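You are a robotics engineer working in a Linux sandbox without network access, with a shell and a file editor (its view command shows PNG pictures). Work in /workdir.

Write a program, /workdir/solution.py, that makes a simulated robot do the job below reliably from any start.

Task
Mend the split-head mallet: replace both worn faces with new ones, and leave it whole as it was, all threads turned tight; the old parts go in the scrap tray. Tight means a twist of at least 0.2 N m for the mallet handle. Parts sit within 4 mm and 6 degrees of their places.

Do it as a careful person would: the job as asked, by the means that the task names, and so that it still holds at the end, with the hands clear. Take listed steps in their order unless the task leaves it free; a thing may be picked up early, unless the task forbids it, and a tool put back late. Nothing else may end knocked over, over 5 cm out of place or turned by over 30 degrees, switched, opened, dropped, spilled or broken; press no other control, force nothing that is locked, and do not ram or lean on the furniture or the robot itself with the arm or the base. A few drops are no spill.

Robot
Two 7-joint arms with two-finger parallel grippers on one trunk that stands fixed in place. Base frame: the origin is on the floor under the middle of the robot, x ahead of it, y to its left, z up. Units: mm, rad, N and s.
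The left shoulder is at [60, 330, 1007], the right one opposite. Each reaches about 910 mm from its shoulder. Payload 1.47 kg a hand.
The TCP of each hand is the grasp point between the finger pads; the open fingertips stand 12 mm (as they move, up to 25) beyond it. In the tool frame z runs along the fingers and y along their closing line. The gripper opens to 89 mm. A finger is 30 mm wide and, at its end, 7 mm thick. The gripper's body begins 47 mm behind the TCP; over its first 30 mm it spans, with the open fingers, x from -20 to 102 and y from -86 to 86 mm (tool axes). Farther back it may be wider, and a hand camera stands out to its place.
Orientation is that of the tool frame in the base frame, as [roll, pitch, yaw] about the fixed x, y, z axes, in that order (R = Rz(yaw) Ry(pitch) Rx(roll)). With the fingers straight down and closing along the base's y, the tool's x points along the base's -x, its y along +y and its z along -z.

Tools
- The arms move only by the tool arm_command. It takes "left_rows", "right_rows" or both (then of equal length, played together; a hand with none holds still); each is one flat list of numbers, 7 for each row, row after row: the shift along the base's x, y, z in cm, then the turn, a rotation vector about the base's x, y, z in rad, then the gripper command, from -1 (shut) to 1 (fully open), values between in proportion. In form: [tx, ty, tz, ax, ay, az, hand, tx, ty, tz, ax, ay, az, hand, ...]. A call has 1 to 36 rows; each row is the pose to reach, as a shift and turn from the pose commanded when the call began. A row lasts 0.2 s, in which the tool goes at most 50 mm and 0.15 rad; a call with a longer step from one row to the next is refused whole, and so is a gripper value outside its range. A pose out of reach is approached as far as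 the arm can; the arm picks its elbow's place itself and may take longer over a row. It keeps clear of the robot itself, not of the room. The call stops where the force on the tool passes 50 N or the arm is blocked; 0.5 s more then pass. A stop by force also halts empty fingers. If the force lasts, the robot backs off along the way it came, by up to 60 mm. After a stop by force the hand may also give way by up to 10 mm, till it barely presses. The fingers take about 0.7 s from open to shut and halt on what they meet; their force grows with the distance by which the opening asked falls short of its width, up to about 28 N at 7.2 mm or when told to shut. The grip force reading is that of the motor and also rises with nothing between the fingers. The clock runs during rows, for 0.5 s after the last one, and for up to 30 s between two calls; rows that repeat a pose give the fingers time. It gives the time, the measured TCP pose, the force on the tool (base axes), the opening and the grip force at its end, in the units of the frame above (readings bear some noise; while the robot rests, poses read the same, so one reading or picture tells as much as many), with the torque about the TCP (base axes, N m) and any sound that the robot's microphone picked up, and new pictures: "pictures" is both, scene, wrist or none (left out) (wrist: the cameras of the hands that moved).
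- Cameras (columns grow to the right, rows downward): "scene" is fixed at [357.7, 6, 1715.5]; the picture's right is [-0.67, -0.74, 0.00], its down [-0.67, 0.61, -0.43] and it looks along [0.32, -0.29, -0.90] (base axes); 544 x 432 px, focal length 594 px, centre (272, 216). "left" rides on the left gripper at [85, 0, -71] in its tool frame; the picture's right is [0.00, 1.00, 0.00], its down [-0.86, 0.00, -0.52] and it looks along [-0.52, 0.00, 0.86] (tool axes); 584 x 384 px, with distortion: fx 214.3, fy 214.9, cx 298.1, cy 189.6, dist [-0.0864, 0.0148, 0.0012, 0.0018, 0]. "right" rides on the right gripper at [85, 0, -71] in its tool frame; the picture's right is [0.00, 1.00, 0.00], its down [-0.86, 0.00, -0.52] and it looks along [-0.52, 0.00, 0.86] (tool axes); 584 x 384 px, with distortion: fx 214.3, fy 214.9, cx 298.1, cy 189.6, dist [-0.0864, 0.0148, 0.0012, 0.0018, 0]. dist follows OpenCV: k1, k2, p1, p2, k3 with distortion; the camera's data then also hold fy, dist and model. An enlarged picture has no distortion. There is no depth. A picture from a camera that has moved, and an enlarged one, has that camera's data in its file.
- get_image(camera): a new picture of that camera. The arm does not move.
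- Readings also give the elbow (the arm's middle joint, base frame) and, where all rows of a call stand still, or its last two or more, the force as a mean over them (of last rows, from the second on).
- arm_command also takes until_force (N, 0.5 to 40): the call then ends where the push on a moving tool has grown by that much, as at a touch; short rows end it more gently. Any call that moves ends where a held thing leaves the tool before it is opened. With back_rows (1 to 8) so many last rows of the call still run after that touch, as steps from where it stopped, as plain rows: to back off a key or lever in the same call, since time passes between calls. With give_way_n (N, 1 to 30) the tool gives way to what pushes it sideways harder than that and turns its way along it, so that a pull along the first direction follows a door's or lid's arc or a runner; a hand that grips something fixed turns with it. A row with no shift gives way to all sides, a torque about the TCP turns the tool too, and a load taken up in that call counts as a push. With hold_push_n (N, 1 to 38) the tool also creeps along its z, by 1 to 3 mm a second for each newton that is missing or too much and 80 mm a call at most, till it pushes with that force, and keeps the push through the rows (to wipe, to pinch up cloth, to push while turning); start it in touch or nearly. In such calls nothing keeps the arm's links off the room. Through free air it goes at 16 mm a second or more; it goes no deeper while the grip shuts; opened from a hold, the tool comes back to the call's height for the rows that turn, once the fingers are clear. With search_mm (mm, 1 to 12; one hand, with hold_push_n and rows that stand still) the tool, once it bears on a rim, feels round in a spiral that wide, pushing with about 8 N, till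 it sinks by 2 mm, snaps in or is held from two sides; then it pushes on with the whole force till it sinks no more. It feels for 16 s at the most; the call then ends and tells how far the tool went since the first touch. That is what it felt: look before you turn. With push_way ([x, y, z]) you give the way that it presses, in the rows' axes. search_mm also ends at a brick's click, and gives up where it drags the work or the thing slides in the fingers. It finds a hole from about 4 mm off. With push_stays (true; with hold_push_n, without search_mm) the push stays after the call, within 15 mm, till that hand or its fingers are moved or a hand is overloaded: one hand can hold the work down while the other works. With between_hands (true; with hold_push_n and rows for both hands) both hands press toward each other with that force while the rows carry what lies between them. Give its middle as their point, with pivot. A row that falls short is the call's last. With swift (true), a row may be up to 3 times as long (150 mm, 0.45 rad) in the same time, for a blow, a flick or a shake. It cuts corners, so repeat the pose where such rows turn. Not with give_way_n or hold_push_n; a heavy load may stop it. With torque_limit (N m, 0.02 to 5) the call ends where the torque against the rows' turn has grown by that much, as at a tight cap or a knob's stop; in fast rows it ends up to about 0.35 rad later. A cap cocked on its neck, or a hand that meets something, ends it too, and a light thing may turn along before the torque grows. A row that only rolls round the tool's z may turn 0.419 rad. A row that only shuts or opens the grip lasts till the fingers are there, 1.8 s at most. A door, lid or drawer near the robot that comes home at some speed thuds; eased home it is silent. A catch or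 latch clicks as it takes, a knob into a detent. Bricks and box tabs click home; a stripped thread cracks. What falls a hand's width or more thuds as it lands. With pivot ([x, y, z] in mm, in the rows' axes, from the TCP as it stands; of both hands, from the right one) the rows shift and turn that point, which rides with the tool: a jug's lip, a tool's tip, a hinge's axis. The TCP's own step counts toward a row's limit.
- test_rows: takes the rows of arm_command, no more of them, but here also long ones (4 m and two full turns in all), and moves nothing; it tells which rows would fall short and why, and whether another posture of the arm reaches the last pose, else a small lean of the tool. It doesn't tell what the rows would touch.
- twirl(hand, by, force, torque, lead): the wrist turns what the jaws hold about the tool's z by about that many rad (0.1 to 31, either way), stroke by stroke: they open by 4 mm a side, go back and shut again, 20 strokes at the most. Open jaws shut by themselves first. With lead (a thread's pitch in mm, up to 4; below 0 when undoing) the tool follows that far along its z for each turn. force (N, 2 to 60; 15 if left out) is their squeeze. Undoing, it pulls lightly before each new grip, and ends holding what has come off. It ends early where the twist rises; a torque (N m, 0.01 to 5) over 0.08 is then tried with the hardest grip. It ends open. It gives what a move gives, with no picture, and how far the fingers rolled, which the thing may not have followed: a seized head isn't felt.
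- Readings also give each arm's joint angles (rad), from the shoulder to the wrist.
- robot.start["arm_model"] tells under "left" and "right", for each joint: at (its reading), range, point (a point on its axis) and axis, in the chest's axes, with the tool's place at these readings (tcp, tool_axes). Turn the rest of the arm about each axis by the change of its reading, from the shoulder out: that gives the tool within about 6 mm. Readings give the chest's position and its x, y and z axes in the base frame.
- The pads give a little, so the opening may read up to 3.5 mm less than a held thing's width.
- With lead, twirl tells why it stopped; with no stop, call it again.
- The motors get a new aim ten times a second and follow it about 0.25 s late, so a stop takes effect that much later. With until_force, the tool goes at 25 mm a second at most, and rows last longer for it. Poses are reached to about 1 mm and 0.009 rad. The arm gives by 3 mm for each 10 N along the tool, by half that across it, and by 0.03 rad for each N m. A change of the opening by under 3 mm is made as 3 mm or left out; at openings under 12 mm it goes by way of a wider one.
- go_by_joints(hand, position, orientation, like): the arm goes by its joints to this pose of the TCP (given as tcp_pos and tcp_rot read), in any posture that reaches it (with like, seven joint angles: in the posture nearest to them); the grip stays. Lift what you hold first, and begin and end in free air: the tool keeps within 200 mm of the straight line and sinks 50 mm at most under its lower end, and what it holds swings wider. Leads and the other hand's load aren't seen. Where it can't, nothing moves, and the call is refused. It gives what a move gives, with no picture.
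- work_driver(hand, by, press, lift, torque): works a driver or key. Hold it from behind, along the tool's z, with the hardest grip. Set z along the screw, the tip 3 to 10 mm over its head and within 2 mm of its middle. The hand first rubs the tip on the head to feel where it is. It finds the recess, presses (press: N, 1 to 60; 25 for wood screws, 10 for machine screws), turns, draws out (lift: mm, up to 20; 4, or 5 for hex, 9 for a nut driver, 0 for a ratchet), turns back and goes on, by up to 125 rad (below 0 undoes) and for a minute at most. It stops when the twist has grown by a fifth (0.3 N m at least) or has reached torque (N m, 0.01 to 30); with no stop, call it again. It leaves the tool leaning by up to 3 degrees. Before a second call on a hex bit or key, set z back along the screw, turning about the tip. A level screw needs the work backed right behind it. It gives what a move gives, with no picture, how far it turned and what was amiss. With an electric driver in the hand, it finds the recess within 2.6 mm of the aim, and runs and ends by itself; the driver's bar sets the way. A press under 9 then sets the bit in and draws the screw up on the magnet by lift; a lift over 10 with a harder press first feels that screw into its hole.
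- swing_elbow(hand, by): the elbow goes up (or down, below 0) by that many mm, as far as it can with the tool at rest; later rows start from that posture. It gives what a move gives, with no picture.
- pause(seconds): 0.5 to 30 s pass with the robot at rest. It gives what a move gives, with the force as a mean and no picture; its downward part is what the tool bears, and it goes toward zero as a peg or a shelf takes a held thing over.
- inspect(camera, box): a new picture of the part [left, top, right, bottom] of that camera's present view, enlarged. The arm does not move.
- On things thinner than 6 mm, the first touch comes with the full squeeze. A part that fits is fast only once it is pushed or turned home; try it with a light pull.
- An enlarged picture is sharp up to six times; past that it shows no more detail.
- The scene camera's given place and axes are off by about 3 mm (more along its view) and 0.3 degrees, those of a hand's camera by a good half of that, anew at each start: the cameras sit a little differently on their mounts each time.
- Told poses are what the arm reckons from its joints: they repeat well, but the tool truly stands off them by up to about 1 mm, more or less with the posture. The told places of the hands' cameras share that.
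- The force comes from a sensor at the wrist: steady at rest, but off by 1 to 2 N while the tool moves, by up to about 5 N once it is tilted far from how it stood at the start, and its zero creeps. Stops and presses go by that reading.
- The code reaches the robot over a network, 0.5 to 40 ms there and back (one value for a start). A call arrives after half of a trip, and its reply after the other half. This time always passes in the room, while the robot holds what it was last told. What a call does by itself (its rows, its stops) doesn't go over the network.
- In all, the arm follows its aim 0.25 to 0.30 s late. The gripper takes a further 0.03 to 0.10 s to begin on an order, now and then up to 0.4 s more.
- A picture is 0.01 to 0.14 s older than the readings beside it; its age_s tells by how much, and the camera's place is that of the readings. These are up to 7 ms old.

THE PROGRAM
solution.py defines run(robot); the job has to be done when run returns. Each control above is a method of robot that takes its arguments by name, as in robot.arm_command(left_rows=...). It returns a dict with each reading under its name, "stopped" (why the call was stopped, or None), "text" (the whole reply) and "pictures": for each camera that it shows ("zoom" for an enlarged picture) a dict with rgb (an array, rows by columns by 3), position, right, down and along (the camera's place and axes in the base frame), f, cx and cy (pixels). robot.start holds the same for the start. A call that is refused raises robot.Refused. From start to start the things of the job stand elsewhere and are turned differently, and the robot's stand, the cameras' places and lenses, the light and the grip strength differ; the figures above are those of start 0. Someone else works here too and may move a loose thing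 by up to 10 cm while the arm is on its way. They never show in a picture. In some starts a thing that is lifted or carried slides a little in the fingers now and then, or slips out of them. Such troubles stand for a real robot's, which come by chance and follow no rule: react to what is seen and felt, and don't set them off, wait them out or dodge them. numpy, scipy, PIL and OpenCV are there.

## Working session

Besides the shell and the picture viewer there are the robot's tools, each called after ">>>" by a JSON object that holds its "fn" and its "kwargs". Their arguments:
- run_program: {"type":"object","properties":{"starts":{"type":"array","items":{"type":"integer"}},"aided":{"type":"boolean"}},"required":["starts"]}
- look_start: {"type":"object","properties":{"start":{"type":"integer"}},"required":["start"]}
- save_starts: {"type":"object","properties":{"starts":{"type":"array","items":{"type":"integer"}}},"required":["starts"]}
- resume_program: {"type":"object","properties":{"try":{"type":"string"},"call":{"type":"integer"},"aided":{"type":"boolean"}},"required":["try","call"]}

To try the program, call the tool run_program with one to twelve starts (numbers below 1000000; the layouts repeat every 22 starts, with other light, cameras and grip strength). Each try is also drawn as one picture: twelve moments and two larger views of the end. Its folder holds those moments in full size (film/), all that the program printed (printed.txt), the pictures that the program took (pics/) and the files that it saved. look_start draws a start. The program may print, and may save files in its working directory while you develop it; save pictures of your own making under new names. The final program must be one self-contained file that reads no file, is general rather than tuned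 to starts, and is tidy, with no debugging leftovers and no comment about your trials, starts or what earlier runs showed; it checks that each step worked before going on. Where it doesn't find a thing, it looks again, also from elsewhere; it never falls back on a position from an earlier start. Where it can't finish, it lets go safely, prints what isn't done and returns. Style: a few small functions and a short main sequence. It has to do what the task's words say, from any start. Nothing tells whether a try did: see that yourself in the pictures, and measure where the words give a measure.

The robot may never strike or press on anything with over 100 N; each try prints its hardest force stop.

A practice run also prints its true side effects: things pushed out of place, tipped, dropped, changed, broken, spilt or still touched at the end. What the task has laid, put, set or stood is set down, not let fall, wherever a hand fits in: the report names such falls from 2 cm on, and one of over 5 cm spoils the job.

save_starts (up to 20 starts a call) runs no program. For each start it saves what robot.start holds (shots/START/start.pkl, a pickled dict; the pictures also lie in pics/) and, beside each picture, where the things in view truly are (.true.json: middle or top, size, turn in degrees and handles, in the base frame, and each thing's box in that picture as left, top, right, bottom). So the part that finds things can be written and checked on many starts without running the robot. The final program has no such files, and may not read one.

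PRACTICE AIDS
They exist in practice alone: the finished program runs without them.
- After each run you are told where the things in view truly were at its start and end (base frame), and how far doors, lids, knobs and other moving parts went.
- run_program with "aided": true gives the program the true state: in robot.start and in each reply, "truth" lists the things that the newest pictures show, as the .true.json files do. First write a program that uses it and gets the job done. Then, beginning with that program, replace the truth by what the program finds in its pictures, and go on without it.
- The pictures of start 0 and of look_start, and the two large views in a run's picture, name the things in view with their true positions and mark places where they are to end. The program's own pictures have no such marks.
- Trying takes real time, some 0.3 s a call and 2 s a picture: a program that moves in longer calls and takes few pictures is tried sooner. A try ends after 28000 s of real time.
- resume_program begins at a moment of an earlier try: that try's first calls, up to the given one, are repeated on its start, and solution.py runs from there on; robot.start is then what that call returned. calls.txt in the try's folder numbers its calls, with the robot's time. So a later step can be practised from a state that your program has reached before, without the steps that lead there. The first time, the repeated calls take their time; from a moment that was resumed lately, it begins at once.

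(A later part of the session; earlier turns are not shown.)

```bash
cd /workdir && sed -n 1,520p solution.py
```

```text
"""Mend the split-head mallet: handle off, jaw off, worn faces out, new faces in, jaw on, handle on.

The right hand does the work and the looking; the left hand holds the handle meanwhile.
Lengths are in mm and angles in degrees, except for joint angles and the robot's own calls.
"""
from collections import namedtuple
from contextlib import suppress

import cv2
import numpy as np
from scipy.optimize import least_squares
from scipy.spatial.transform import Rotation

UP = np.array([0.0, 0.0, 1.0])
SHOULDER = np.array([60.0, -330.0, 1007.0])
WORKSPACE = np.array([690.0, -220.0, 740.0])
WRIST = 250.0
WRIST_HIGH = [0.1, 0, 0, 2.0, 0, 0.5, 0]
WRIST_DOWN = [0, 0.1, 0, 2.0, 0, 0.7, 0]
WRIST_OVER = [0.6, 0.6, -0.8, 2.2, 2.5, 0.6, -2.2]
WRIST_UNDER = [0, 0.5, 0, 2.2, 0, -0.8, 0]
WRIST_LEFT = [0.3, 0.4, 0, 1.9, 0, -0.5, 0]

# The mallet in its holder: x across the head, y along it, z up from the bench.
SCREWS = np.array([(x, y, 13.2) for x in (-34.22, 34.22) for y in (-52.14, 52.14)])
AXIS, BOSS_TOP, THREAD_START, STUD_TOP, HANDLE_GRIP = 36.0, 69.0, 76.0, 82.0, 243.0
FACE_LENGTH, FACE_END, PITCH, FERRULE = 34.0, 52.0, 1.75, 34.7
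FACE_WIDTH, JAW_LENGTH, JAW_WIDTH, BOSS_WIDTH, KNOB_WIDTH, SHAFT_WIDTH = 37.5, 76.0, 41.0, 28.0, 27.0, 24.0

# Where the jaw waits and the handle is stood (x), and how high the hand travels and carries the handle.
PARK, STAND, HOVER, CARRY = -76.0, -72.0, 140.0, 265.0

# How far above its end the handle is held as it goes back on.
HANG = 172.0

# The twist (N m) that is aimed at, and the least that counts.
TIGHT, TIGHT_ENOUGH = 0.42, 0.23

# Stud, crown, plate and the cradle's posts as boxes: x, y, half length, half width, top.
FIXTURES = [(0, 0, 6, 6, STUD_TOP), (0, 0, 43, 45, 37), (0, 0, 42, 60, 12),
            (-123, 49, 23, 6, 37), (-123, -49, 23, 6, 37)]

# Colours are logarithms, less those of the bench: lightness, red over green, green over blue.
TINT = np.array([(1 / 3, 1 / 3, 1 / 3), (1, -1, 0), (0, 1, -1)]).T
Kind = namedtuple("Kind", "name colour size", defaults=[None])
JAW = Kind("jaw", lambda light, red, yellow: (red < -0.21) & (yellow < -0.25), (42, 76))
TRAY = Kind("scrap tray", lambda light, red, yellow: red > 0.17, (99, 130))
NEW = Kind("new face", lambda light, red, yellow: yellow - red + light / 4 > 0.11)
WORN = Kind("worn face", lambda light, red, yellow: np.clip(
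    np.minimum(2.2 - abs(yellow + 0.13) / 0.05, 2.3 - abs(red + 0.015) / 0.03), 0, 1))
WOOD = Kind("bench", lambda light, red, yellow: np.hypot(red, yellow) < 0.06)
SEATED = Kind("seated face", lambda light, red, yellow: yellow - red > 0.015)
WALL = Kind("wall", lambda light, red, yellow: yellow < -0.12)
BRIGHT = Kind("bright part", lambda light, red, yellow: light)
HOLE = Kind("hole", lambda light, red, yellow: -light)
STUD = Kind("stud", lambda light, red, yellow: light + (2 * red + yellow) / 3)
BRASS = Kind("ferrule", lambda light, red, yellow: light / 2 + (5 * red + 7 * yellow) / 6)


class Failed(Exception):
    """A step did not work."""


def vec(*values):
    return np.array(values, float)


def turn(axis, degrees):
    return Rotation.from_rotvec(np.radians(degrees) * np.asarray(axis, float)).as_matrix()


def heading(azimuth):
    return turn(UP, azimuth)[:, 0]


def azimuth_of(v):
    return np.degrees(np.arctan2(v[1], v[0]))


def level(v):
    return v * (1, 1, 0)


def aim(azimuth, tilt=0.0):
    """Fingers down with the camera towards azimuth, then tilted up that way."""
    return turn(UP, azimuth) @ turn((0, 1, 0), -tilt) @ np.diag([1.0, -1.0, -1.0])


def reach(opening):
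    """How far the fingertips stand beyond the TCP at this opening."""
    return np.sqrt(55.0 ** 2 - (opening / 2 - 9.0) ** 2) - 30.0


def hull(pos, rot, opening):
    """Points on the outside of the hand in this pose."""
    half = opening / 2
    layers = ((reach(opening), -15, 15, half + 7), (0, -15, 15, half + 15), (-25, -15, 15, half + 30),
              (-47, -20, 20, half + 40), (-62, -30, 102, 30), (-77, -30, 30, 64), (-120, -40, 40, 50))
    points = [(x, y, z) for z, *xs, side in layers for x in xs for y in np.linspace(-side, side, 9)]
    return pos + np.array(points) @ rot.T


def end_grip(end, out, side, slant, past=4.0):
    """The pose that holds a face by its outer 12 mm, coming from side at slant to its axis."""
    s, c = np.sin(np.radians(slant)), np.cos(np.radians(slant))
    z, x = -c * out - s * side, s * out - c * side
    return end - 12 * out - past * side - reach(FACE_WIDTH) * z + 15 * x, np.column_stack([x, np.cross(z, x), z])


def leans():
    """Ways to lean a grip from above: not at all, back from the leaflet, away from the wall."""
    return np.eye(3), turn((0, 1, 0), -20), turn((1, 0, 0), -22), turn((-0.7, -0.7, 0), 30), turn((1, 0, 0), -36)


class Arm:
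    """One arm, moved to absolute poses; each reply is checked for a lost load."""

    def __init__(self, robot, hand):
        self.robot, self.hand, self.grip, self.load = robot, hand, 1.0, None
        self.read(robot.start)

    def read(self, reply, goal=None):
        self.stopped = reply["stopped"] or ""
        self.pos = vec(*reply[self.hand + "_tcp_pos"])
        self.rot = Rotation.from_euler("xyz", reply[self.hand + "_tcp_rot"]).as_matrix()
        self.opening = reply[self.hand + "_opening"]
        self.force = vec(*reply[self.hand + "_wrist_force"])
        self.twist = reply[self.hand + "_moment"][2]
        self.elbow = vec(*reply[self.hand + "_elbow"])
        self.roll = reply[self.hand + "_joint angles"][6]
        self.goal, self.goal_rot = goal if goal and not self.stopped and self.near(*goal) else (self.pos, self.rot)
        if self.load and self.opening < self.load:
            self.load = None
            raise Failed(f"the {self.hand} hand has lost its part")

    def near(self, pos, rot):
        return np.linalg.norm(self.pos - pos) < 4 and Rotation.from_matrix(self.rot @ rot.T).magnitude() < 0.04

    def rest(self):
        self.read(self.robot.pause(seconds=0.5), (self.goal, self.goal_rot))

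    def glide(self, shift, spin=(0, 0, 0), step=35.0, **options):
        """Shift the tool and spin it by a rotation vector, in even rows."""
        shift, spin = vec(*shift), vec(*spin)
        count = int(min(36, 1 + max(np.linalg.norm(shift) / step, np.linalg.norm(spin) / 0.13)))
        rows = [float(v) for k in np.arange(1, count + 1) / count
                for v in (*(k * shift / 10), *(k * spin), self.grip)]
        reply = self.robot.arm_command(**{self.hand + "_rows": rows}, **options)
        self.read(reply, (self.goal + shift, Rotation.from_rotvec(spin).as_matrix() @ self.goal_rot))

    def move(self, pos=None, rot=None, step=35.0):
        pos = self.goal if pos is None else pos
        rot = self.goal_rot if rot is None else rot
        for _ in range(2):
            self.glide(pos - self.goal, Rotation.from_matrix(rot @ self.goal_rot.T).as_rotvec(), step)
            if self.near(pos, rot):
                return
            if self.stopped:
                break
        raise Failed(f"the {self.hand} arm did not get to {pos.round()} {self.stopped}")

    def by_joints(self, pos, rot, like):
        angles = Rotation.from_matrix(rot).as_euler("xyz").tolist()
        try:
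            self.read(self.robot.go_by_joints(hand=self.hand, position=pos.tolist(), orientation=angles, like=like))
        except self.robot.Refused as refusal:
            raise Failed(f"the {self.hand} arm cannot get to {pos.round()}: {refusal}")
        if not self.near(pos, rot):
            self.move(pos, rot)

    def way_round(self, azimuth):
        """The turn about the vertical (rad) to this azimuth that the wrist has room for."""
        angle = np.radians((azimuth - azimuth_of(self.goal_rot[:, 0]) + 180) % 360 - 180)
        return min(angle + vec(-2, 0, 2) * np.pi, key=lambda a: abs(self.roll - a))

    def swing(self, azimuth):
        angle = self.way_round(azimuth)
        parts = 1 + int(abs(angle) / 4.5)
        for _ in range(parts):
            self.glide((0, 0, 0), UP * angle / parts)

    def touch(self, shift, force, step):
        """Creep along shift; tell whether something stops the tool, twice at the same place."""
        end, last = self.goal + shift, None
        for _ in range(6):
            self.glide(end - self.goal, step=step, until_force=force)
            if not self.stopped or last is not None and np.linalg.norm(self.pos - last) < 0.8:
                break
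            last = self.pos
        return bool(self.stopped)

    def open(self, opening):
        self.grip, self.load = opening / 44.5 - 1, None
        self.glide((0, 0, 0))

    def grasp(self, width, slack=4):
        self.grip, self.load = -1.0, None
        self.glide((0, 0, 0))
        if abs(self.opening - width) > slack:
            self.open(min(self.opening + 12, 89))
            raise Failed(f"the {self.hand} hand has not gripped its part")
        self.load = width - slack - 1

    def twirl(self, **options):
        """Twirl what is between the fingers; tell how far they rolled (rad)."""
        self.load = None
        reply = self.robot.twirl(hand=self.hand, force=30, **options)
        self.read(reply)
        self.grip = -1.0 if "held" in self.stopped else self.opening / 44.5 - 1
        return abs(reply["fingers rolled"])


def plane(centre, half, azimuth, scale):
    """The points of a level rectangle, scale to the mm."""
    x, y = np.meshgrid(*[np.arange(-round(h * scale), round(h * scale) + 1) / scale for h in half])
    return centre + np.dstack([x, y, 0 * x]) @ turn(UP, azimuth).T


class View:
    """A picture and its camera, corrected by the error (shift, turn) of the camera's mount."""

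    def __init__(self, picture, error=np.zeros(6), wood=np.zeros(3)):
        self.picture, self.wood = picture, wood
        told = np.array([picture[key] for key in ("right", "down", "along")])
        self.origin = picture["position"] + error[:3] @ told
        self.axes = Rotation.from_rotvec(error[3:6]).as_matrix().T @ told

    def project(self, points):
        lens = self.picture
        x, y, depth = np.moveaxis((points - self.origin) @ self.axes.T, -1, 0)
        x, y = np.array([x, y]) / np.maximum(depth, 1.0)
        k1, k2, p1, p2, k3 = lens.get("dist", np.zeros(5))
        r2 = x * x + y * y
        gain = 1 + r2 * (k1 + r2 * (k2 + r2 * k3)) + 2 * (p1 * y + p2 * x)
        return np.stack([lens["f"] * (x * gain + p2 * r2) + lens["cx"],
                         lens.get("fy", lens["f"]) * (y * gain + p1 * r2) + lens["cy"]], -1)

    def shows(self, point):
        pixel, size = self.project(point), vec(*self.picture["rgb"].shape[1::-1])
        return np.all(abs(pixel - size / 2) < size / 2 - 18)

    def tints(self, centre, half, azimuth=0, scale=1):
        """The colours of a level rectangle round centre, at scale pixels to the mm."""
        grid = plane(centre, half, azimuth, scale)
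        shrink = self.picture["f"] / np.linalg.norm(self.origin - centre) / scale
        rgb = cv2.GaussianBlur(np.float32(self.picture["rgb"]), (0, 0), 0.45 * shrink)
        pixels = np.float32(np.clip(self.project(grid), -9, 999))
        flat = cv2.remap(rgb, pixels, None, cv2.INTER_LINEAR, borderMode=cv2.BORDER_REPLICATE)
        return np.moveaxis(cv2.GaussianBlur(np.log(flat + 4), (0, 0), 1) @ TINT - self.wood, -1, 0)

    def mask(self, kind, centre, half, azimuth=0, scale=1):
        """How much each spot of a level rectangle has the colour of this kind of thing."""
        light, red, yellow = self.tints(centre, half, azimuth, scale)
        wooden = WOOD.colour(light, red, yellow)
        return np.float32(kind.colour(light - (np.median(light[wooden]) if wooden.any() else 0), red, yellow))

    def share(self, kind, centre, half, azimuth=0):
        return self.mask(kind, centre, half, azimuth).mean()

    def distance(self, kind, start, azimuth, half_width):
        """How far from start a strip towards azimuth first has this kind's colour."""
        strip = self.mask(kind, start + 250 * heading(azimuth), (250, half_width), azimuth)
        return np.argmax(np.r_[strip.mean(axis=0) > 0.7, True])

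    def patches(self, kind, centre, half):
        """Middle and azimuth of each patch on the bench with this kind's colour and size."""
        mask, wooden = (self.mask(k, centre, (half, half)) for k in (kind, WOOD))
        mask = cv2.morphologyEx(np.uint8(mask), cv2.MORPH_OPEN, np.ones((3, 3)))
        mask = cv2.morphologyEx(mask, cv2.MORPH_CLOSE, np.ones((9, 9)))
        found = []
        for contour in cv2.findContours(mask, cv2.RETR_EXTERNAL, cv2.CHAIN_APPROX_SIMPLE)[0]:
            (x, y), sides, angle = cv2.minAreaRect(contour)
            around = cv2.getRectSubPix(wooden, (int(max(sides)) + 70,) * 2, (x, y))
            if np.abs(np.sort(sides) - kind.size).max() < 13 and around.mean() > 0.15:
                found.append((centre + (x - half, y - half, 0), angle + 90 * (sides[1] > sides[0])))
        return sorted(found, key=lambda patch: np.linalg.norm(patch[0] - centre))

    def blobs(self, kind, centre, half, least):
        """Middles of face-sized blobs of this kind's colour, the clearest first."""
        r = np.hypot(*np.mgrid[-26:27, -26:27])
        core, rim = r < 17, abs(r - 23) < 3
        score = cv2.filter2D(self.mask(kind, centre, half), -1, core / core.sum() - 0.7 * rim / rim.sum())
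        while score.max() > least:
            x, y = cv2.minMaxLoc(score)[3]
            cv2.circle(score, (x, y), 32, 0, -1)
            yield centre + (x - half[0], y - half[1], 0)

    def outline(self, kind, guess, radius, search, facing=None, square=None, scale=5):
        """Middle and score (up to 1) of a level disc that has more of this kind's colour than its surround.

        With square, it is a square turned to that azimuth; with facing, only that side counts.
        """
        area = guess, [search + radius + 3] * 2, square or 0, scale
        grid = plane(*area)
        gy, gx = np.gradient(cv2.GaussianBlur(self.mask(kind, *area), (0, 0), 1.1) * scale)
        steep, size = np.hypot(gx, gy) + 0.05, round(radius * scale) + 6
        r = np.linalg.norm(np.mgrid[-size:size + 1, -size:size + 1], 2 if square is None else 12, axis=0)
        ny, nx = np.gradient(r)
        ring = np.exp(-0.5 * (r - radius * scale) ** 2)
        if facing is not None:
            ring *= nx * facing[0] + ny * facing[1] > 0.25
        score = -(cv2.filter2D(gx / steep, -1, ring * nx) + cv2.filter2D(gy / steep, -1, ring * ny)) / ring.sum()
        score[np.linalg.norm(grid - guess, axis=2) > search] = 0
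        near = np.linalg.norm(grid - grid.reshape(-1, 3)[score.argmax()], axis=2) < 1.5
        weight = near * (np.maximum(score - 0.93 * score.max(), 0) + 1e-9)
        return np.tensordot(weight, grid, 2) / weight.sum(), score.max()

    def face(self, kind, guess):
        """Middle, score and azimuth of the axis (None if it stands) of a face seen from above."""
        fits = [(*self.outline(kind, guess, 18.8 if a is not None else 20.2, 16, square=a, scale=2), a)
                for a in (None, *range(0, 90, 5))]
        middle, score, azimuth = max(fits, key=lambda fit: fit[1])
        if azimuth is not None:
            across, along = np.std(np.gradient(self.tints(middle, (13, 13), azimuth)[0]), axis=(1, 2))
            azimuth += 90 * (along > across)
        return middle, score, azimuth


class Site:
    """What the arm's camera has learnt: the bench's colour, the places of things and its own error."""

    def __init__(self, arm):
        self.arm, self.wood, self.wall, self.tray, self.parked = arm, np.zeros(3), -np.inf, None, False
        self.camera = View(arm.robot.start["pictures"][arm.hand])
        self.camera.origin = (self.camera.origin - arm.pos) @ arm.rot
        self.camera.axes = self.camera.axes @ arm.rot
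        self.assume(WORKSPACE, 0)

    def assume(self, origin, azimuth):
        self.sightings, self.error, self.origin, self.azimuth = [], np.zeros(6), origin, azimuth

    def at(self, *offset):
        return self.origin + turn(UP, self.azimuth) @ offset

    def local(self, points):
        return (points - self.origin) @ turn(UP, self.azimuth)

    def above(self, point, height=HOVER):
        return level(point) + (self.origin[2] + height) * UP

    def aim(self, azimuth, tilt=0.0):
        return aim(self.azimuth + azimuth, tilt)

    def look(self, centre=None, radius=None):
        """A picture from where the hand is; with a centre, enlarged round it."""
        arm = self.arm
        arm.rest()
        if centre is None:
            return View(arm.robot.get_image(camera=arm.hand)["pictures"][arm.hand], self.error, self.wood)
        cross = centre + radius * np.array([(0, 0, 0), (1, 0, 0), (0, 1, 0), (-1, 0, 0), (0, -1, 0)])
        pixels = self.camera.project((cross - arm.pos) @ arm.rot)
        size = vec(*self.camera.picture["rgb"].shape[1::-1])
        half = size * np.clip(np.abs(pixels - pixels[0]).max() / size[1], 1 / 12, 0.49)
        middle = np.clip(pixels[0], half, size - half)
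        box = [int(v) for v in (*(middle - half), *(middle + half))]
        return View(arm.robot.inspect(camera=arm.hand, box=box)["pictures"]["zoom"], self.error, self.wood)

    def ready(self):
        """Bring the arm into its usual posture above the bench."""
        load = self.arm.load
        try:
            self.arm.by_joints(self.at(-95, -130, 200), aim(0, 10), WRIST_DOWN)
        except Failed:
            if self.arm.load != load:
                raise
            self.arm.by_joints(self.at(-40, -130, 330), aim(0, 35), WRIST_DOWN)

    def travel(self, pos, rot):
        """Go to a pose above the work; a wide turn of the hand is made where the arm has room."""
        arm, azimuth = self.arm, azimuth_of(rot[:, 0])
        if self.local(arm.elbow)[1] < self.wall + 140:
            self.ready()
        if abs(arm.way_round(azimuth)) > 2:
            arm.move(self.at(-70, 0, 160), aim(azimuth_of(arm.rot[:, 0])))
            arm.swing(azimuth)
        arm.move(pos, rot)

    def look_down(self, spot, radius):
        """An enlarged picture from as nearly above a spot as the arm has room for."""
        x, y, _ = self.local(spot)
        rot = aim(azimuth_of(spot - SHOULDER), 15)
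        self.travel(self.at(min(x, 50), np.clip(y, self.wall + 150, 240), 235) - rot @ self.camera.origin, rot)
        return self.look(spot, radius)

    def lookout(self, y):
        """A wide picture of the bench."""
        self.travel(self.at(-115, y, 270), self.aim(0, 25))
        return self.look()

    def survey(self):
        """Measure where the side wall is, and the edge and foot of the leaning leaflet."""
        view = self.lookout(-150)
        self.wall = -100 - view.distance(WALL, self.at(-40, -100, 0), self.azimuth - 90, 80)
        self.edge = self.wall + 25 + view.distance(WALL, self.at(112, self.wall + 25, 30), self.azimuth + 90, 6)
        self.foot = 60 + view.distance(WALL, self.at(60, self.edge + 15, 0), self.azimuth, 8)

    def room(self, points, others=None):
        """How far points stay from the wall and the leaflet; with other faces, from all things too."""
        x, y, z = self.local(points).T
        gaps = [y - self.wall, np.maximum(self.foot + 0.3 * z - x, self.edge - y)]
        if others is not None:
            boxes = [(*self.local(other)[:2], 18, 18, 36) for other in others]
            if self.tray is not None:
                boxes.append((*self.local(self.tray)[:2], 55, 55, 26))
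            for bx, by, length, width, top in boxes + FIXTURES:
                gaps.append(np.max([abs(x - bx) - length, abs(y - by) - width, z - top], axis=0))
        return np.min(gaps)

    def wrist_room(self, pos, rot):
        return self.local(pos - WRIST * rot[:, 2])[1] - self.wall

    def grip_room(self, pos, rot, opening, others=()):
        """The least room that a grip from above leaves: round the hand, at the wall, in reach and in the wrist."""
        slew = rot[:, 0] @ heading(azimuth_of(pos - SHOULDER))
        return min(self.room(hull(pos, rot, opening), others), self.wrist_room(pos, rot) - 135,
                   715 - np.linalg.norm(pos - WRIST * rot[:, 2] - SHOULDER), 200 * (slew + 0.7))

    def roomiest(self, grips, others=()):
        """The first of these grips (pos, rot, opening, ...) with room enough, or else the one with most."""
        grip = max(grips, key=lambda grip: min(self.grip_room(*grip[:3], others), 4))
        if self.grip_room(*grip[:3], others) < -10:
            raise Failed("there is no room for the hand")
        return grip

    def sight(self, view, search=4):
        """Refit to the holder's screws in this view; give how far off they still seem in it."""
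        seen = []
        for screw in SCREWS:
            spot, score = view.outline(BRIGHT, self.at(*screw), 3.5, search)
            if score > 0.62 and view.shows(spot):
                seen.append((view.picture, screw, view.axes @ (spot - view.origin)))
        self.sightings += seen
        prior = np.r_[np.zeros(6), self.origin, self.azimuth]
        spread = np.r_[[1.8] * 3, [0.0025] * 3, 10, 10, 10, 5]

        def misses(fit, sightings):
            for picture, screw, ray in sightings:
                camera, spot = View(picture, fit), fit[6:9] + turn(UP, fit[9]) @ screw
                ray = ray @ camera.axes
                yield camera.origin + ray * (spot[2] - camera.origin[2]) / ray[2] - spot

        def cost(x):
            return np.r_[np.ravel(list(misses(prior + x * spread, self.sightings))) / 0.3, x]

        fit = prior + spread * least_squares(cost, np.zeros(10), loss="soft_l1", f_scale=2, max_nfev=30).x
        self.error, self.origin, self.azimuth = fit[:6], fit[6:9], fit[9]
        view.__init__(view.picture, self.error, self.wood)
        return np.mean(list(misses(fit, seen)) or [np.zeros(3)], axis=0)


def find_mallet(site):
    """Find the mallet's head by its colour, and make sure of it by the holder's screws."""
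    for side in (0, 130, -130, 60):
        with suppress(Failed):
            site.arm.by_joints(WORKSPACE + (-110, side - 30, 350), aim(0, 30), WRIST_HIGH)
        site.wood = np.zeros(3)
        view = site.look()
        site.wood = view.wood = np.median(view.tints(WORKSPACE, (110, 220)), axis=(1, 2))
        for middle, azimuth in view.patches(JAW, WORKSPACE + 48 * UP, 350):
            site.assume(middle - 48 * UP, azimuth % 180 - 90)
            site.sight(site.look(site.at(0, 0, 10), 80), search=11)
            if len(site.sightings) > 1:
                return
    raise Failed("the mallet is not to be seen")


def find(site, kind, guess):
    """The loose jaw or the tray from right above: the view, its middle and its length's azimuth."""
    def spots():
        if guess is not None:
            yield guess
        for y in (60, -150, 150, 0):
            yield from (middle for middle, _ in site.lookout(y).patches(kind, site.at(0, 0, 24), 420))

    for spot in spots():
        if np.linalg.norm(level(spot - site.origin)) > 30:
            view = site.look_down(spot, 130)
            for middle, azimuth in view.patches(kind, spot, 130):
                if np.linalg.norm(middle - spot) < 25:
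                    return view, middle, azimuth
    raise Failed(f"the {kind.name} is not to be seen")


def faces_in(site, view, kind, least):
    """What looks like a face of this kind on the bench in a wide view."""
    return [spot for spot in view.blobs(kind, site.at(0, 0, 26), (185, 350), least) if site.room(spot) > 8]


def find_stud(site):
    """The tip of the crown's stud; a crown that has rolled in the holder is set straight first."""
    arm = site.arm
    for _ in range(3):
        view = site.look_down(site.at(0, 0, 25), 60)
        drift = site.sight(view)
        tip, score = view.outline(STUD, site.at(0, 0, STUD_TOP - 1), 5.8, 16)
        off = level(tip - drift - site.origin)
        if score > 0.4 and np.linalg.norm(off) < 1.6:
            return site.origin + off, view
        for azimuth in (-90, 0):
            site.travel(site.at(0, 0, 130), site.aim(azimuth))
            arm.open(60)
            arm.move(site.at(0, 0, BOSS_TOP + 2 + reach(12)), step=15)
            arm.grasp(12, slack=89)
            arm.open(40)
            arm.move(site.at(0, 0, 130), step=15)
    raise Failed("the crown does not lie straight in the holder")


def shows_metal(site, view, side):
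    """Whether the jaw or the bare crown shows where a face's inner half belongs."""
    return view.share(JAW, site.at(0, 27 * side, 30), (8, 6), site.azimuth) > 0.6


def pluck(site, point, pos, rot, opening, width, slack=4):
    """Feel down to a grip and lift the part; give where this point of it is in the tool's axes."""
    arm = site.arm
    arm.open(opening)
    site.travel(site.above(pos), rot)
    arm.move(pos + 40 * UP, step=20)
    if arm.touch(-40 * UP, 4, 2.5):
```

```bash
cd /workdir && sed -n 520,1010p solution.py
```

```text
    if arm.touch(-40 * UP, 4, 2.5):
        arm.move(arm.pos + 4 * UP)
    held = (point - arm.pos) @ arm.rot
    arm.grasp(width, slack)
    arm.move(site.above(arm.goal), step=10)
    return held


def set_down(site, pos, rot, margin):
    """Feel down with the held part till it rests at about this pose, and let go."""
    arm = site.arm
    site.travel(site.above(pos), rot)
    arm.move(pos + margin * UP, step=15)
    if not arm.touch(-(margin + 10) * UP, 3, 1.5):
        raise Failed("the part did not come to rest")
    arm.open(arm.opening + 10)
    arm.move(site.above(arm.goal))


def free_spot(site):
    """The freest part of the bench beside the holder."""
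    view = site.lookout(-130)
    spots = [site.at(x, y, 0) for x in (-70, -110, -30) for y in (-160, -200, -120)]
    return max(spots, key=lambda spot: view.share(WOOD, spot, (50, 50)))


def put_aside(site, azimuth=0, tilt=0):
    set_down(site, free_spot(site) + 30 * UP, site.aim(azimuth, tilt), 40)


def unscrew_handle(site):
    arm = site.arm
    arm.move(site.at(-90, -90, 300), site.aim(-90))
    arm.move(site.at(0, -70, HANDLE_GRIP))
    site.sight(site.look(site.at(0, 0, 10), 70))
    arm.move(site.at(0, 0, HANDLE_GRIP), step=15)
    for azimuth in (-90, 0, 90, 180):
        arm.swing(site.azimuth + azimuth)
        site.sight(site.look(site.at(0, 0, 10), 70))
    arm.move(site.at(0, 0, HANDLE_GRIP), site.aim(180))
    arm.open(40)
    remaining = 2 * np.pi * (THREAD_START - BOSS_TOP) / PITCH + 1.5
    for _ in range(6):
        remaining -= arm.twirl(by=-max(remaining, 3), lead=-PITCH)
        if remaining < 0.5 or arm.stopped:
            down = arm.goal
            arm.grasp(KNOB_WIDTH)
            arm.glide(site.at(0, 0, HANDLE_GRIP + 25) - down, step=4)
            arm.rest()
            if arm.force[2] > -4.5:
                return
            arm.move(down, step=4)
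            arm.open(40)
    raise Failed("the handle has not come off")


def meeting(site):
    """Where the right hand holds the handle's knob, and the left its shaft, as it changes hands."""
    knob = site.at(-100, 20, CARRY)
    return knob, aim(50), knob - 120 * UP, aim(-40, 85)


def left_rest():
    return WORKSPACE + (-170, 470, 260), aim(-30, 75)


def make_way(left):
    left.move(WORKSPACE + (-270, 480, 360), aim(-90))
    left.by_joints(*left_rest(), WRIST_LEFT)


def hand_over(site, left):
    right = site.arm
    knob, knob_rot, shaft, shaft_rot = meeting(site)
    right.move(knob, step=15)
    right.swing(50)
    right.move(knob, knob_rot)
    left.open(60)
    left.move(shaft - 90 * shaft_rot[:, 2], shaft_rot)
    left.move(shaft, step=15)
    left.grasp(SHAFT_WIDTH)
    right.open(45)
    right.move(knob + 75 * UP)
    left.move(site.at(-125, 440, 143), aim(-15, 75))


def take_back(site, left):
    right = site.arm
    knob, knob_rot, shaft, shaft_rot = meeting(site)
    site.travel(knob + 75 * UP, knob_rot)
    right.open(75)
    left.move(shaft, shaft_rot)
    right.move(knob, step=15)
    right.grasp(KNOB_WIDTH)
    left.open(60)
    left.move(shaft - 100 * shaft_rot[:, 2])
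    left.move(*left_rest())


def shift_jaw(site, view, middle, azimuth, upright):
    """Move a toppled or hemmed-in jaw to a free place; held by its ends, it is rolled boss up on the way."""
    across = view.mask(JAW, middle, (38, 18), azimuth).mean(axis=1)
    to_boss = azimuth + (90 if across[:12].mean() > across[-12:].mean() else -90)
    ways = ((0, 89, JAW_LENGTH, -80, 0 if upright else 60), (180, 89, JAW_LENGTH, -80, 0),
            (90, 60, JAW_WIDTH, 0, 0), (-90, 60, JAW_WIDTH, 0, 0))
    grips = [(site.above(middle, 12) + 17 * lean @ UP, lean @ aim(to_boss + angle), *rest)
             for lean in leans() for angle, *rest in ways]
    *grip, width, azimuth, tilt = site.roomiest(grips)
    pluck(site, middle, *grip, width, 12)
    put_aside(site, azimuth, tilt)


def boss_grip(boss, azimuth):
    return boss + (reach(BOSS_WIDTH) - 11) * UP, aim((azimuth + 135) % 180 - 135), 39


def take_loose_jaw(site):
    """Lift the jaw from the bench by its boss; give the boss in the tool's axes."""
    for _ in range(5):
        view, middle, azimuth = find(site, JAW, site.at(PARK, 0, 24))
        close = site.look(middle, 45)
        boss, score = close.outline(HOLE, site.above(middle, BOSS_TOP - AXIS), 7, 10)
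        upright = score + close.outline(BRIGHT, boss, BOSS_WIDTH / 2, 2)[1] > 1.05
        if upright and site.grip_room(*boss_grip(boss, azimuth)) > 0:
            return pluck(site, boss, *boss_grip(boss, azimuth), BOSS_WIDTH)
        shift_jaw(site, view, middle, azimuth, upright)
    raise Failed("the jaw does not lie boss up")


def park_jaw(site):
    """Take the jaw from the stud, or from where it has fallen, and set it down in front of the holder."""
    stud, view = find_stud(site)
    if shows_metal(site, view, 1) and shows_metal(site, view, -1):
        pluck(site, stud, *boss_grip(stud + BOSS_TOP * UP, site.azimuth + 90), BOSS_WIDTH)
    else:
        take_loose_jaw(site)
    set_down(site, site.at(PARK, 0, 47), site.aim(-90), 15)
    site.parked = True


def take_from_crown(site, side):
    out = heading(site.azimuth + 90 * side)
    end = site.at(0, side * FACE_END, AXIS)
    return pluck(site, end - FACE_LENGTH / 2 * out, *end_grip(end, out, UP, 90, past=7), 52, 42, 12)


def take_from_bench(site, middle, axis, others):
    """Grip a face round its middle from above, whether it stands (axis is None) or lies."""
    middle = middle + max(0, site.wall + 19 - site.local(middle)[1]) * heading(site.azimuth + 90)
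    azimuths = np.arange(0, 360, 30) if axis is None else axis + np.arange(0, 360, 90)
    grips = [(middle + (reach(FACE_WIDTH) - 7) * lean @ UP, lean @ aim(azimuth), opening)
             for lean in leans() for opening in (60, 50) for azimuth in azimuths]
    return pluck(site, middle, *site.roomiest(grips, others), 42, 12)


def take_worn_face(site):
    """Take a worn face out of the crown, or else from where it has fallen."""
    _, view = find_stud(site)
    for side in (1, -1):
        if not shows_metal(site, view, side) and view.share(SEATED, site.at(0, 36 * side, 52), (12, 12)) < 0.5:
            return take_from_crown(site, side)
    for y, least in ((0, 0.53), (150, 0.53), (-150, 0.53), (0, 0.45)):
        view = site.lookout(y)
        spots = [spot for spot in faces_in(site, view, WORN, 0.35) if view.share(TRAY, spot, (45, 45)) < 0.3]
        fits = (site.look_down(spot, 50).face(WORN, site.above(spot, 19)) for spot in spots[:4])
        for middle, score, axis in fits:
            if score > least:
                return take_from_bench(site, middle, axis, faces_in(site, view, NEW, 0.55))
    raise Failed("a worn face is not to be seen")


def scrap_faces(site):
    """Lay worn faces in the tray till it holds two."""
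    for _ in range(4):
        view, site.tray, azimuth = find(site, TRAY, site.tray)
        if view.share(TRAY, site.tray, (54, 39), azimuth) < 0.76:
            return
        held = take_worn_face(site)
        azimuth = (azimuth + 30) % 180 - 30
        spots = [site.tray + x * heading(azimuth) for x in (-34, 14)]
        first, second = (view.share(TRAY, spot, (16, 36), azimuth) for spot in spots)
        rot = turn(np.cross(heading(azimuth_of(site.tray - SHOULDER)), UP), 15) @ aim(azimuth)
        set_down(site, spots[int(second > first + 0.15)] - rot @ held, rot, 45)
    raise Failed("the worn faces are not both in the tray")


def best_slew(site, top, others):
    """How far off the line from the shoulder the tilted hand has room to take a standing face, or None."""
    def room(slew):
        pos, rot = end_grip(top, UP, -heading(azimuth_of(top - SHOULDER) + slew), 65)
        return min(site.room(hull(pos, rot, 48), others), site.wrist_room(pos, rot) - 75)

    # Slewed to the right, the forearm bulges towards the wall: that is only safe far from the door.
    slews = [*range(6, 37, 2), *(range(-30, -7, 2) if top[0] > WORKSPACE[0] else ())]
    slew = max(slews, key=lambda slew: min(room(slew), 15) - abs(slew - 12) / 10)
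    return slew if room(slew) > 1 else None


def take_standing(site, top, slew):
    """Take a standing face by its upper end with the tilted hand."""
    arm, straight = site.arm, azimuth_of(top - SHOULDER)
    side = -heading(straight + slew)
    pos, rot = end_grip(top, UP, side, 65)
    drawn_back = pos + 170 * UP - max(top[0] - 620, 0) * heading(straight)
    posture = WRIST_OVER if slew > 0 else WRIST_UNDER
    arm.open(48)
    arm.by_joints(drawn_back, rot, posture)
    arm.by_joints(pos + 130 * UP + 10 * side, rot, posture)
    for height in (45, 0):
        top, score = site.look(top, 40).outline(BRIGHT, top, 18.5, 12)
        if score < 0.35:
            raise Failed("the new face is no longer where it was")
        pos, rot = end_grip(top, UP, side, 65)
        arm.move(pos + height * UP, step=20 if height else 10)
    arm.grasp(FACE_WIDTH, 2)
    arm.move(pos + 100 * UP, step=15)
    arm.move(drawn_back)
    site.ready()


def take_lying(site, middle, axis, others):
    """Take a lying face by an end from above; tell whether there was room for it."""
    for out in (heading(axis), -heading(axis)):
        grip = *end_grip(middle + FACE_LENGTH / 2 * out, out, UP, 90, past=7), 50
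        if site.grip_room(*grip, others) > 0:
            pluck(site, middle, *grip, FACE_WIDTH, 2)
            return True
    return False


def take_new_face(site, done):
    """Take the nearest new face by an end and give the grip's slant; one that is hard to get at is moved first."""
    for y in (-150, -150, 0, -190, 150, -150, -150):
        faces = [spot for spot in faces_in(site, site.lookout(y), NEW, 0.55)
                 if all(np.linalg.norm(spot - site.at(0, 45 * side, 26)) > 28 for side in done)]
        if not faces:
            continue
        spot, *others = sorted(faces, key=lambda face: face[0])
        top, score = site.look(spot, 45).outline(BRIGHT, site.above(spot, FACE_LENGTH), 18.5, 16)
        slew = best_slew(site, top, others)
        if score > 0.55 and slew is not None:
            try:
                take_standing(site, top, slew)
                return 65
            except Failed as trouble:
                print(f"Mishap: {trouble}.")
                recover(site)
        middle, score, axis = site.look_down(spot, 50).face(BRIGHT, site.above(spot, 19))
        if score < 0.4:
            continue
        if axis is not None and take_lying(site, middle, axis, others):
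            return 90
        take_from_bench(site, middle, axis, others)
        put_aside(site)
    raise Failed("a new face is not to be had")


def seat_face(site, side, slant):
    """Slide the held face against the end of its pocket, then lower it in."""
    arm = site.arm
    out = heading(site.azimuth + 90 * side)
    pos, rot = end_grip(site.at(0, side * FACE_END, AXIS), out, site.aim(0, 12) @ -UP, slant, 7 if slant == 90 else 4)
    site.travel(pos + 7 * out + 90 * UP, rot)
    arm.move(pos + 7 * out + 10 * UP, step=20)
    arm.touch(-13 * out, 1.0, 0.5)
    for force in (2, 4):
        arm.move(arm.pos + 0.5 * out)
        arm.touch((pos[2] - 6 - arm.pos[2]) * UP, force, 1)
        if arm.pos[2] < pos[2] + 4:
            break
    arm.open(48)
    arm.move(arm.goal + 10 * out + 90 * UP, step=15)
    arm.move(site.at(-40, 0, 160), site.aim(90 * side))


def seated(site, view, side):
    middle, score, axis = view.face(BRIGHT, site.at(0, 37 * side, AXIS))
    x, y, _ = site.local(middle)
    return score > 0.6 and np.hypot(x, y - 37 * side) < 3.5 and abs((axis or 0) - site.azimuth - 90) < 9


def renew_faces(site):
    """Seat new faces till both pockets hold one; a face that lies askew is taken out again."""
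    for _ in range(8):
        _, view = find_stud(site)
        done = [side for side in (1, -1) if seated(site, view, side)]
        if len(done) == 2:
            return
        side = -1 if done == [1] else 1
        if shows_metal(site, view, side):
            seat_face(site, side, take_new_face(site, done))
        else:
            take_from_crown(site, side)
            put_aside(site)
    raise Failed("the new faces are not both seated")


def hops():
    """Places to try round a target, nearest first."""
    return [vec(0, 0, 0)] * 2 + [0.6 * np.sqrt(k) * heading(137.5 * k) for k in range(2, 26)]


def fit_jaw(site):
    """Feel the jaw down over the stud, and see that both faces have stayed in place under it."""
    arm = site.arm
    stud, _ = find_stud(site)
    site.parked = False
    seat = stud + BOSS_TOP * UP - site.aim(-90) @ (take_loose_jaw(site) * (1, 0, 1))
    arm.move(seat + 58 * UP, site.aim(-90))
    for hop in hops():
        arm.move(seat + hop + 51 * UP, step=10)
        arm.touch(-58 * UP, 3, 2)
        if arm.pos[2] < seat[2] + 9:
            break
        arm.move(level(arm.goal) + (seat[2] + 51) * UP, step=10)
    else:
        raise Failed("the jaw does not go over the stud")
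    arm.open(45)
    arm.move(seat + 58 * UP, step=15)
    stud, view = find_stud(site)
    lightness = view.mask(BRIGHT, site.at(0, 0, 50), (10, 70), site.azimuth)
    for side in (1, -1):
        jaw, face, beyond = (lightness[67 + side * y:74 + side * y].mean() for y in (28, 45, 60))
        if not shows_metal(site, view, side) or face < max(jaw, beyond) + 0.12:
            raise Failed("the jaw does not lie on both faces")
    return stud


def recover(site):
    """Rise from a step that went wrong, and set down whatever the hand still holds."""
    site.arm.glide(max(0, site.origin[2] + 170 - site.arm.pos[2]) * UP, step=20)
    site.ready()
    if site.arm.load:
        put_aside(site)


def renew_head(site):
    """Open the head, change its faces and close it; after a mishap, go on from how things then lie."""
    for attempt in range(10):
        try:
            if attempt:
                recover(site)
            if not site.parked:
                park_jaw(site)
            scrap_faces(site)
            renew_faces(site)
            return fit_jaw(site)
        except Failed as trouble:
            print(f"Mishap: {trouble}.")
    raise Failed("the head could not be put together")


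def stand_handle(site, spot):
    """Feel down till the held handle stands on the bench at this spot; give the grip's height."""
    arm, azimuth = site.arm, azimuth_of(spot - SHOULDER) + 132
    arm.move(site.above(arm.goal, CARRY))
    arm.swing(azimuth)
    arm.move(site.above(spot, CARRY), aim(azimuth))
    arm.move(site.above(spot, 205))
    if not arm.touch(-45 * UP, 3, 2):
        raise Failed("the handle's end did not reach the bench")
    return arm.pos[2] - site.origin[2]


def see_ferrule(site, length):
    """The middle of the held handle's ferrule, and how far off the holder seems in the same view."""
    guess = site.arm.pos - (length - FERRULE) * UP
    view = site.look(guess - 25 * UP, 34)
    drift = site.sight(view)
    return view.outline(BRASS, guess, 12, 14, facing=site.arm.rot[:, 0])[0], drift


def regrip(site, spot):
    """Stand the handle on the bench and take it anew, plumb and at a known height."""
    middle, _ = see_ferrule(site, stand_handle(site, spot))
    site.arm.open(36)
    site.arm.move(site.above(middle, HANG), step=5)
    site.arm.grasp(KNOB_WIDTH)


def set_on_stud(site, stud, spot):
    """Steer the handle's ferrule by sight till it slips over the stud."""
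    arm, clear = site.arm, HANG + STUD_TOP + 4
    for tries in (4, 10, 26):
        regrip(site, spot)
        arm.move(site.above(arm.goal, clear + 4), step=20)
        arm.move(site.above(stud, clear + 4), step=15)
        for hop in hops()[:tries]:
            middle, drift = see_ferrule(site, HANG)
            arm.move(site.above(arm.pos + stud + drift + hop - middle, clear))
            arm.touch(-14 * UP, 3, 1.5)
            if arm.pos[2] - site.origin[2] - HANG < (STUD_TOP + THREAD_START) / 2:
                return
            arm.move(site.above(arm.goal, clear))
    raise Failed("the handle does not go onto the stud")


def start_thread(site, stud):
    """Turn the handle in one grip till it sinks; then open the fingers and centre them on the stud."""
    arm = site.arm
    for _ in range(3):
        before = arm.pos[2]
        arm.glide(-1.3 * UP, -4.6 * UP)
        arm.touch(-3 * UP, 3, 1)
        if arm.pos[2] < before - 0.5:
            break
        arm.glide(1.5 * UP, 4.6 * UP)
        arm.touch(-5 * UP, 3, 1)
    arm.open(36)
    arm.move(level(stud) + arm.goal[2] * UP, aim(azimuth_of(arm.rot[:, 0])))


def wrench(arm):
    """One long stroke in the hardest grip, whose pads slip on a tight knob; give the mean twist."""
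    arm.swing(azimuth_of(arm.pos - SHOULDER) + 70)
    idle, twists = arm.twist, []
    arm.grasp(KNOB_WIDTH)
    for _ in range(10):
        arm.glide((0, 0, 0), -0.2 * UP)
        twists.append(arm.twist - idle)
    arm.open(40)
    return np.mean(twists)


def tighten_handle(site):
    """Twirl the handle down and wrench it tight; the turns made tell that it is home and not jammed."""
    arm, rolled = site.arm, 0
    for _ in range(5):
        rolled += arm.twirl(by=31, lead=PITCH, torque=TIGHT)
        if arm.stopped:
            # A seated joint may still give, so it gets several strokes and the last one counts.
            twists = [wrench(arm) for _ in range(5)]
            if twists[-1] > TIGHT_ENOUGH and rolled > 15:
                return
    raise Failed("the handle is not home and tight")


def set_upright(site):
    """Pinch the knob across the head, in case the mallet has rolled in its holder."""
    site.arm.swing(site.azimuth - 90)
    site.arm.grasp(KNOB_WIDTH)
    site.arm.open(40)


def withdraw(site):
    arm = site.arm
    arm.open(89)
    arm.move(site.above(arm.pos, HANDLE_GRIP + 5), aim(azimuth_of(arm.rot[:, 0])))
    arm.swing(0)
    arm.move(site.at(-130, 0, 280), step=20)


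def let_go(site, left):
    """Leave nothing in the hands: the handle goes loosely onto the stud, or else is stood on the bench."""
    spot = site.at(STAND, 0, 0)
    with suppress(Failed, left.robot.Refused):
        if left.load:
            recover(site)
            spot = free_spot(site)
            take_back(site, left)
            set_on_stud(site, site.origin, spot)
            start_thread(site, site.origin)
    with suppress(Failed, left.robot.Refused):
        if site.arm.load:
            stand_handle(site, spot)
        withdraw(site)


def run(robot):
    right, left = Arm(robot, "right"), Arm(robot, "left")
    site = Site(right)
    to_do = ["taking the handle off", "renewing the faces and closing the head", "screwing the handle on tight"]
    try:
        make_way(left)
        find_mallet(site)
        unscrew_handle(site)
        hand_over(site, left)
        to_do.pop(0)
        site.survey()
        stud = renew_head(site)
        to_do.pop(0)
        take_back(site, left)
        set_on_stud(site, stud, site.at(STAND, 0, 0))
        start_thread(site, stud)
        tighten_handle(site)
        to_do[0] = "setting the mallet upright and moving the hand clear"
        set_upright(site)
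        withdraw(site)
    except (Failed, robot.Refused) as trouble:
        print(f"Stopped, as {trouble}. Not done: {'; '.join(to_do)}.")
        let_go(site, left)
```

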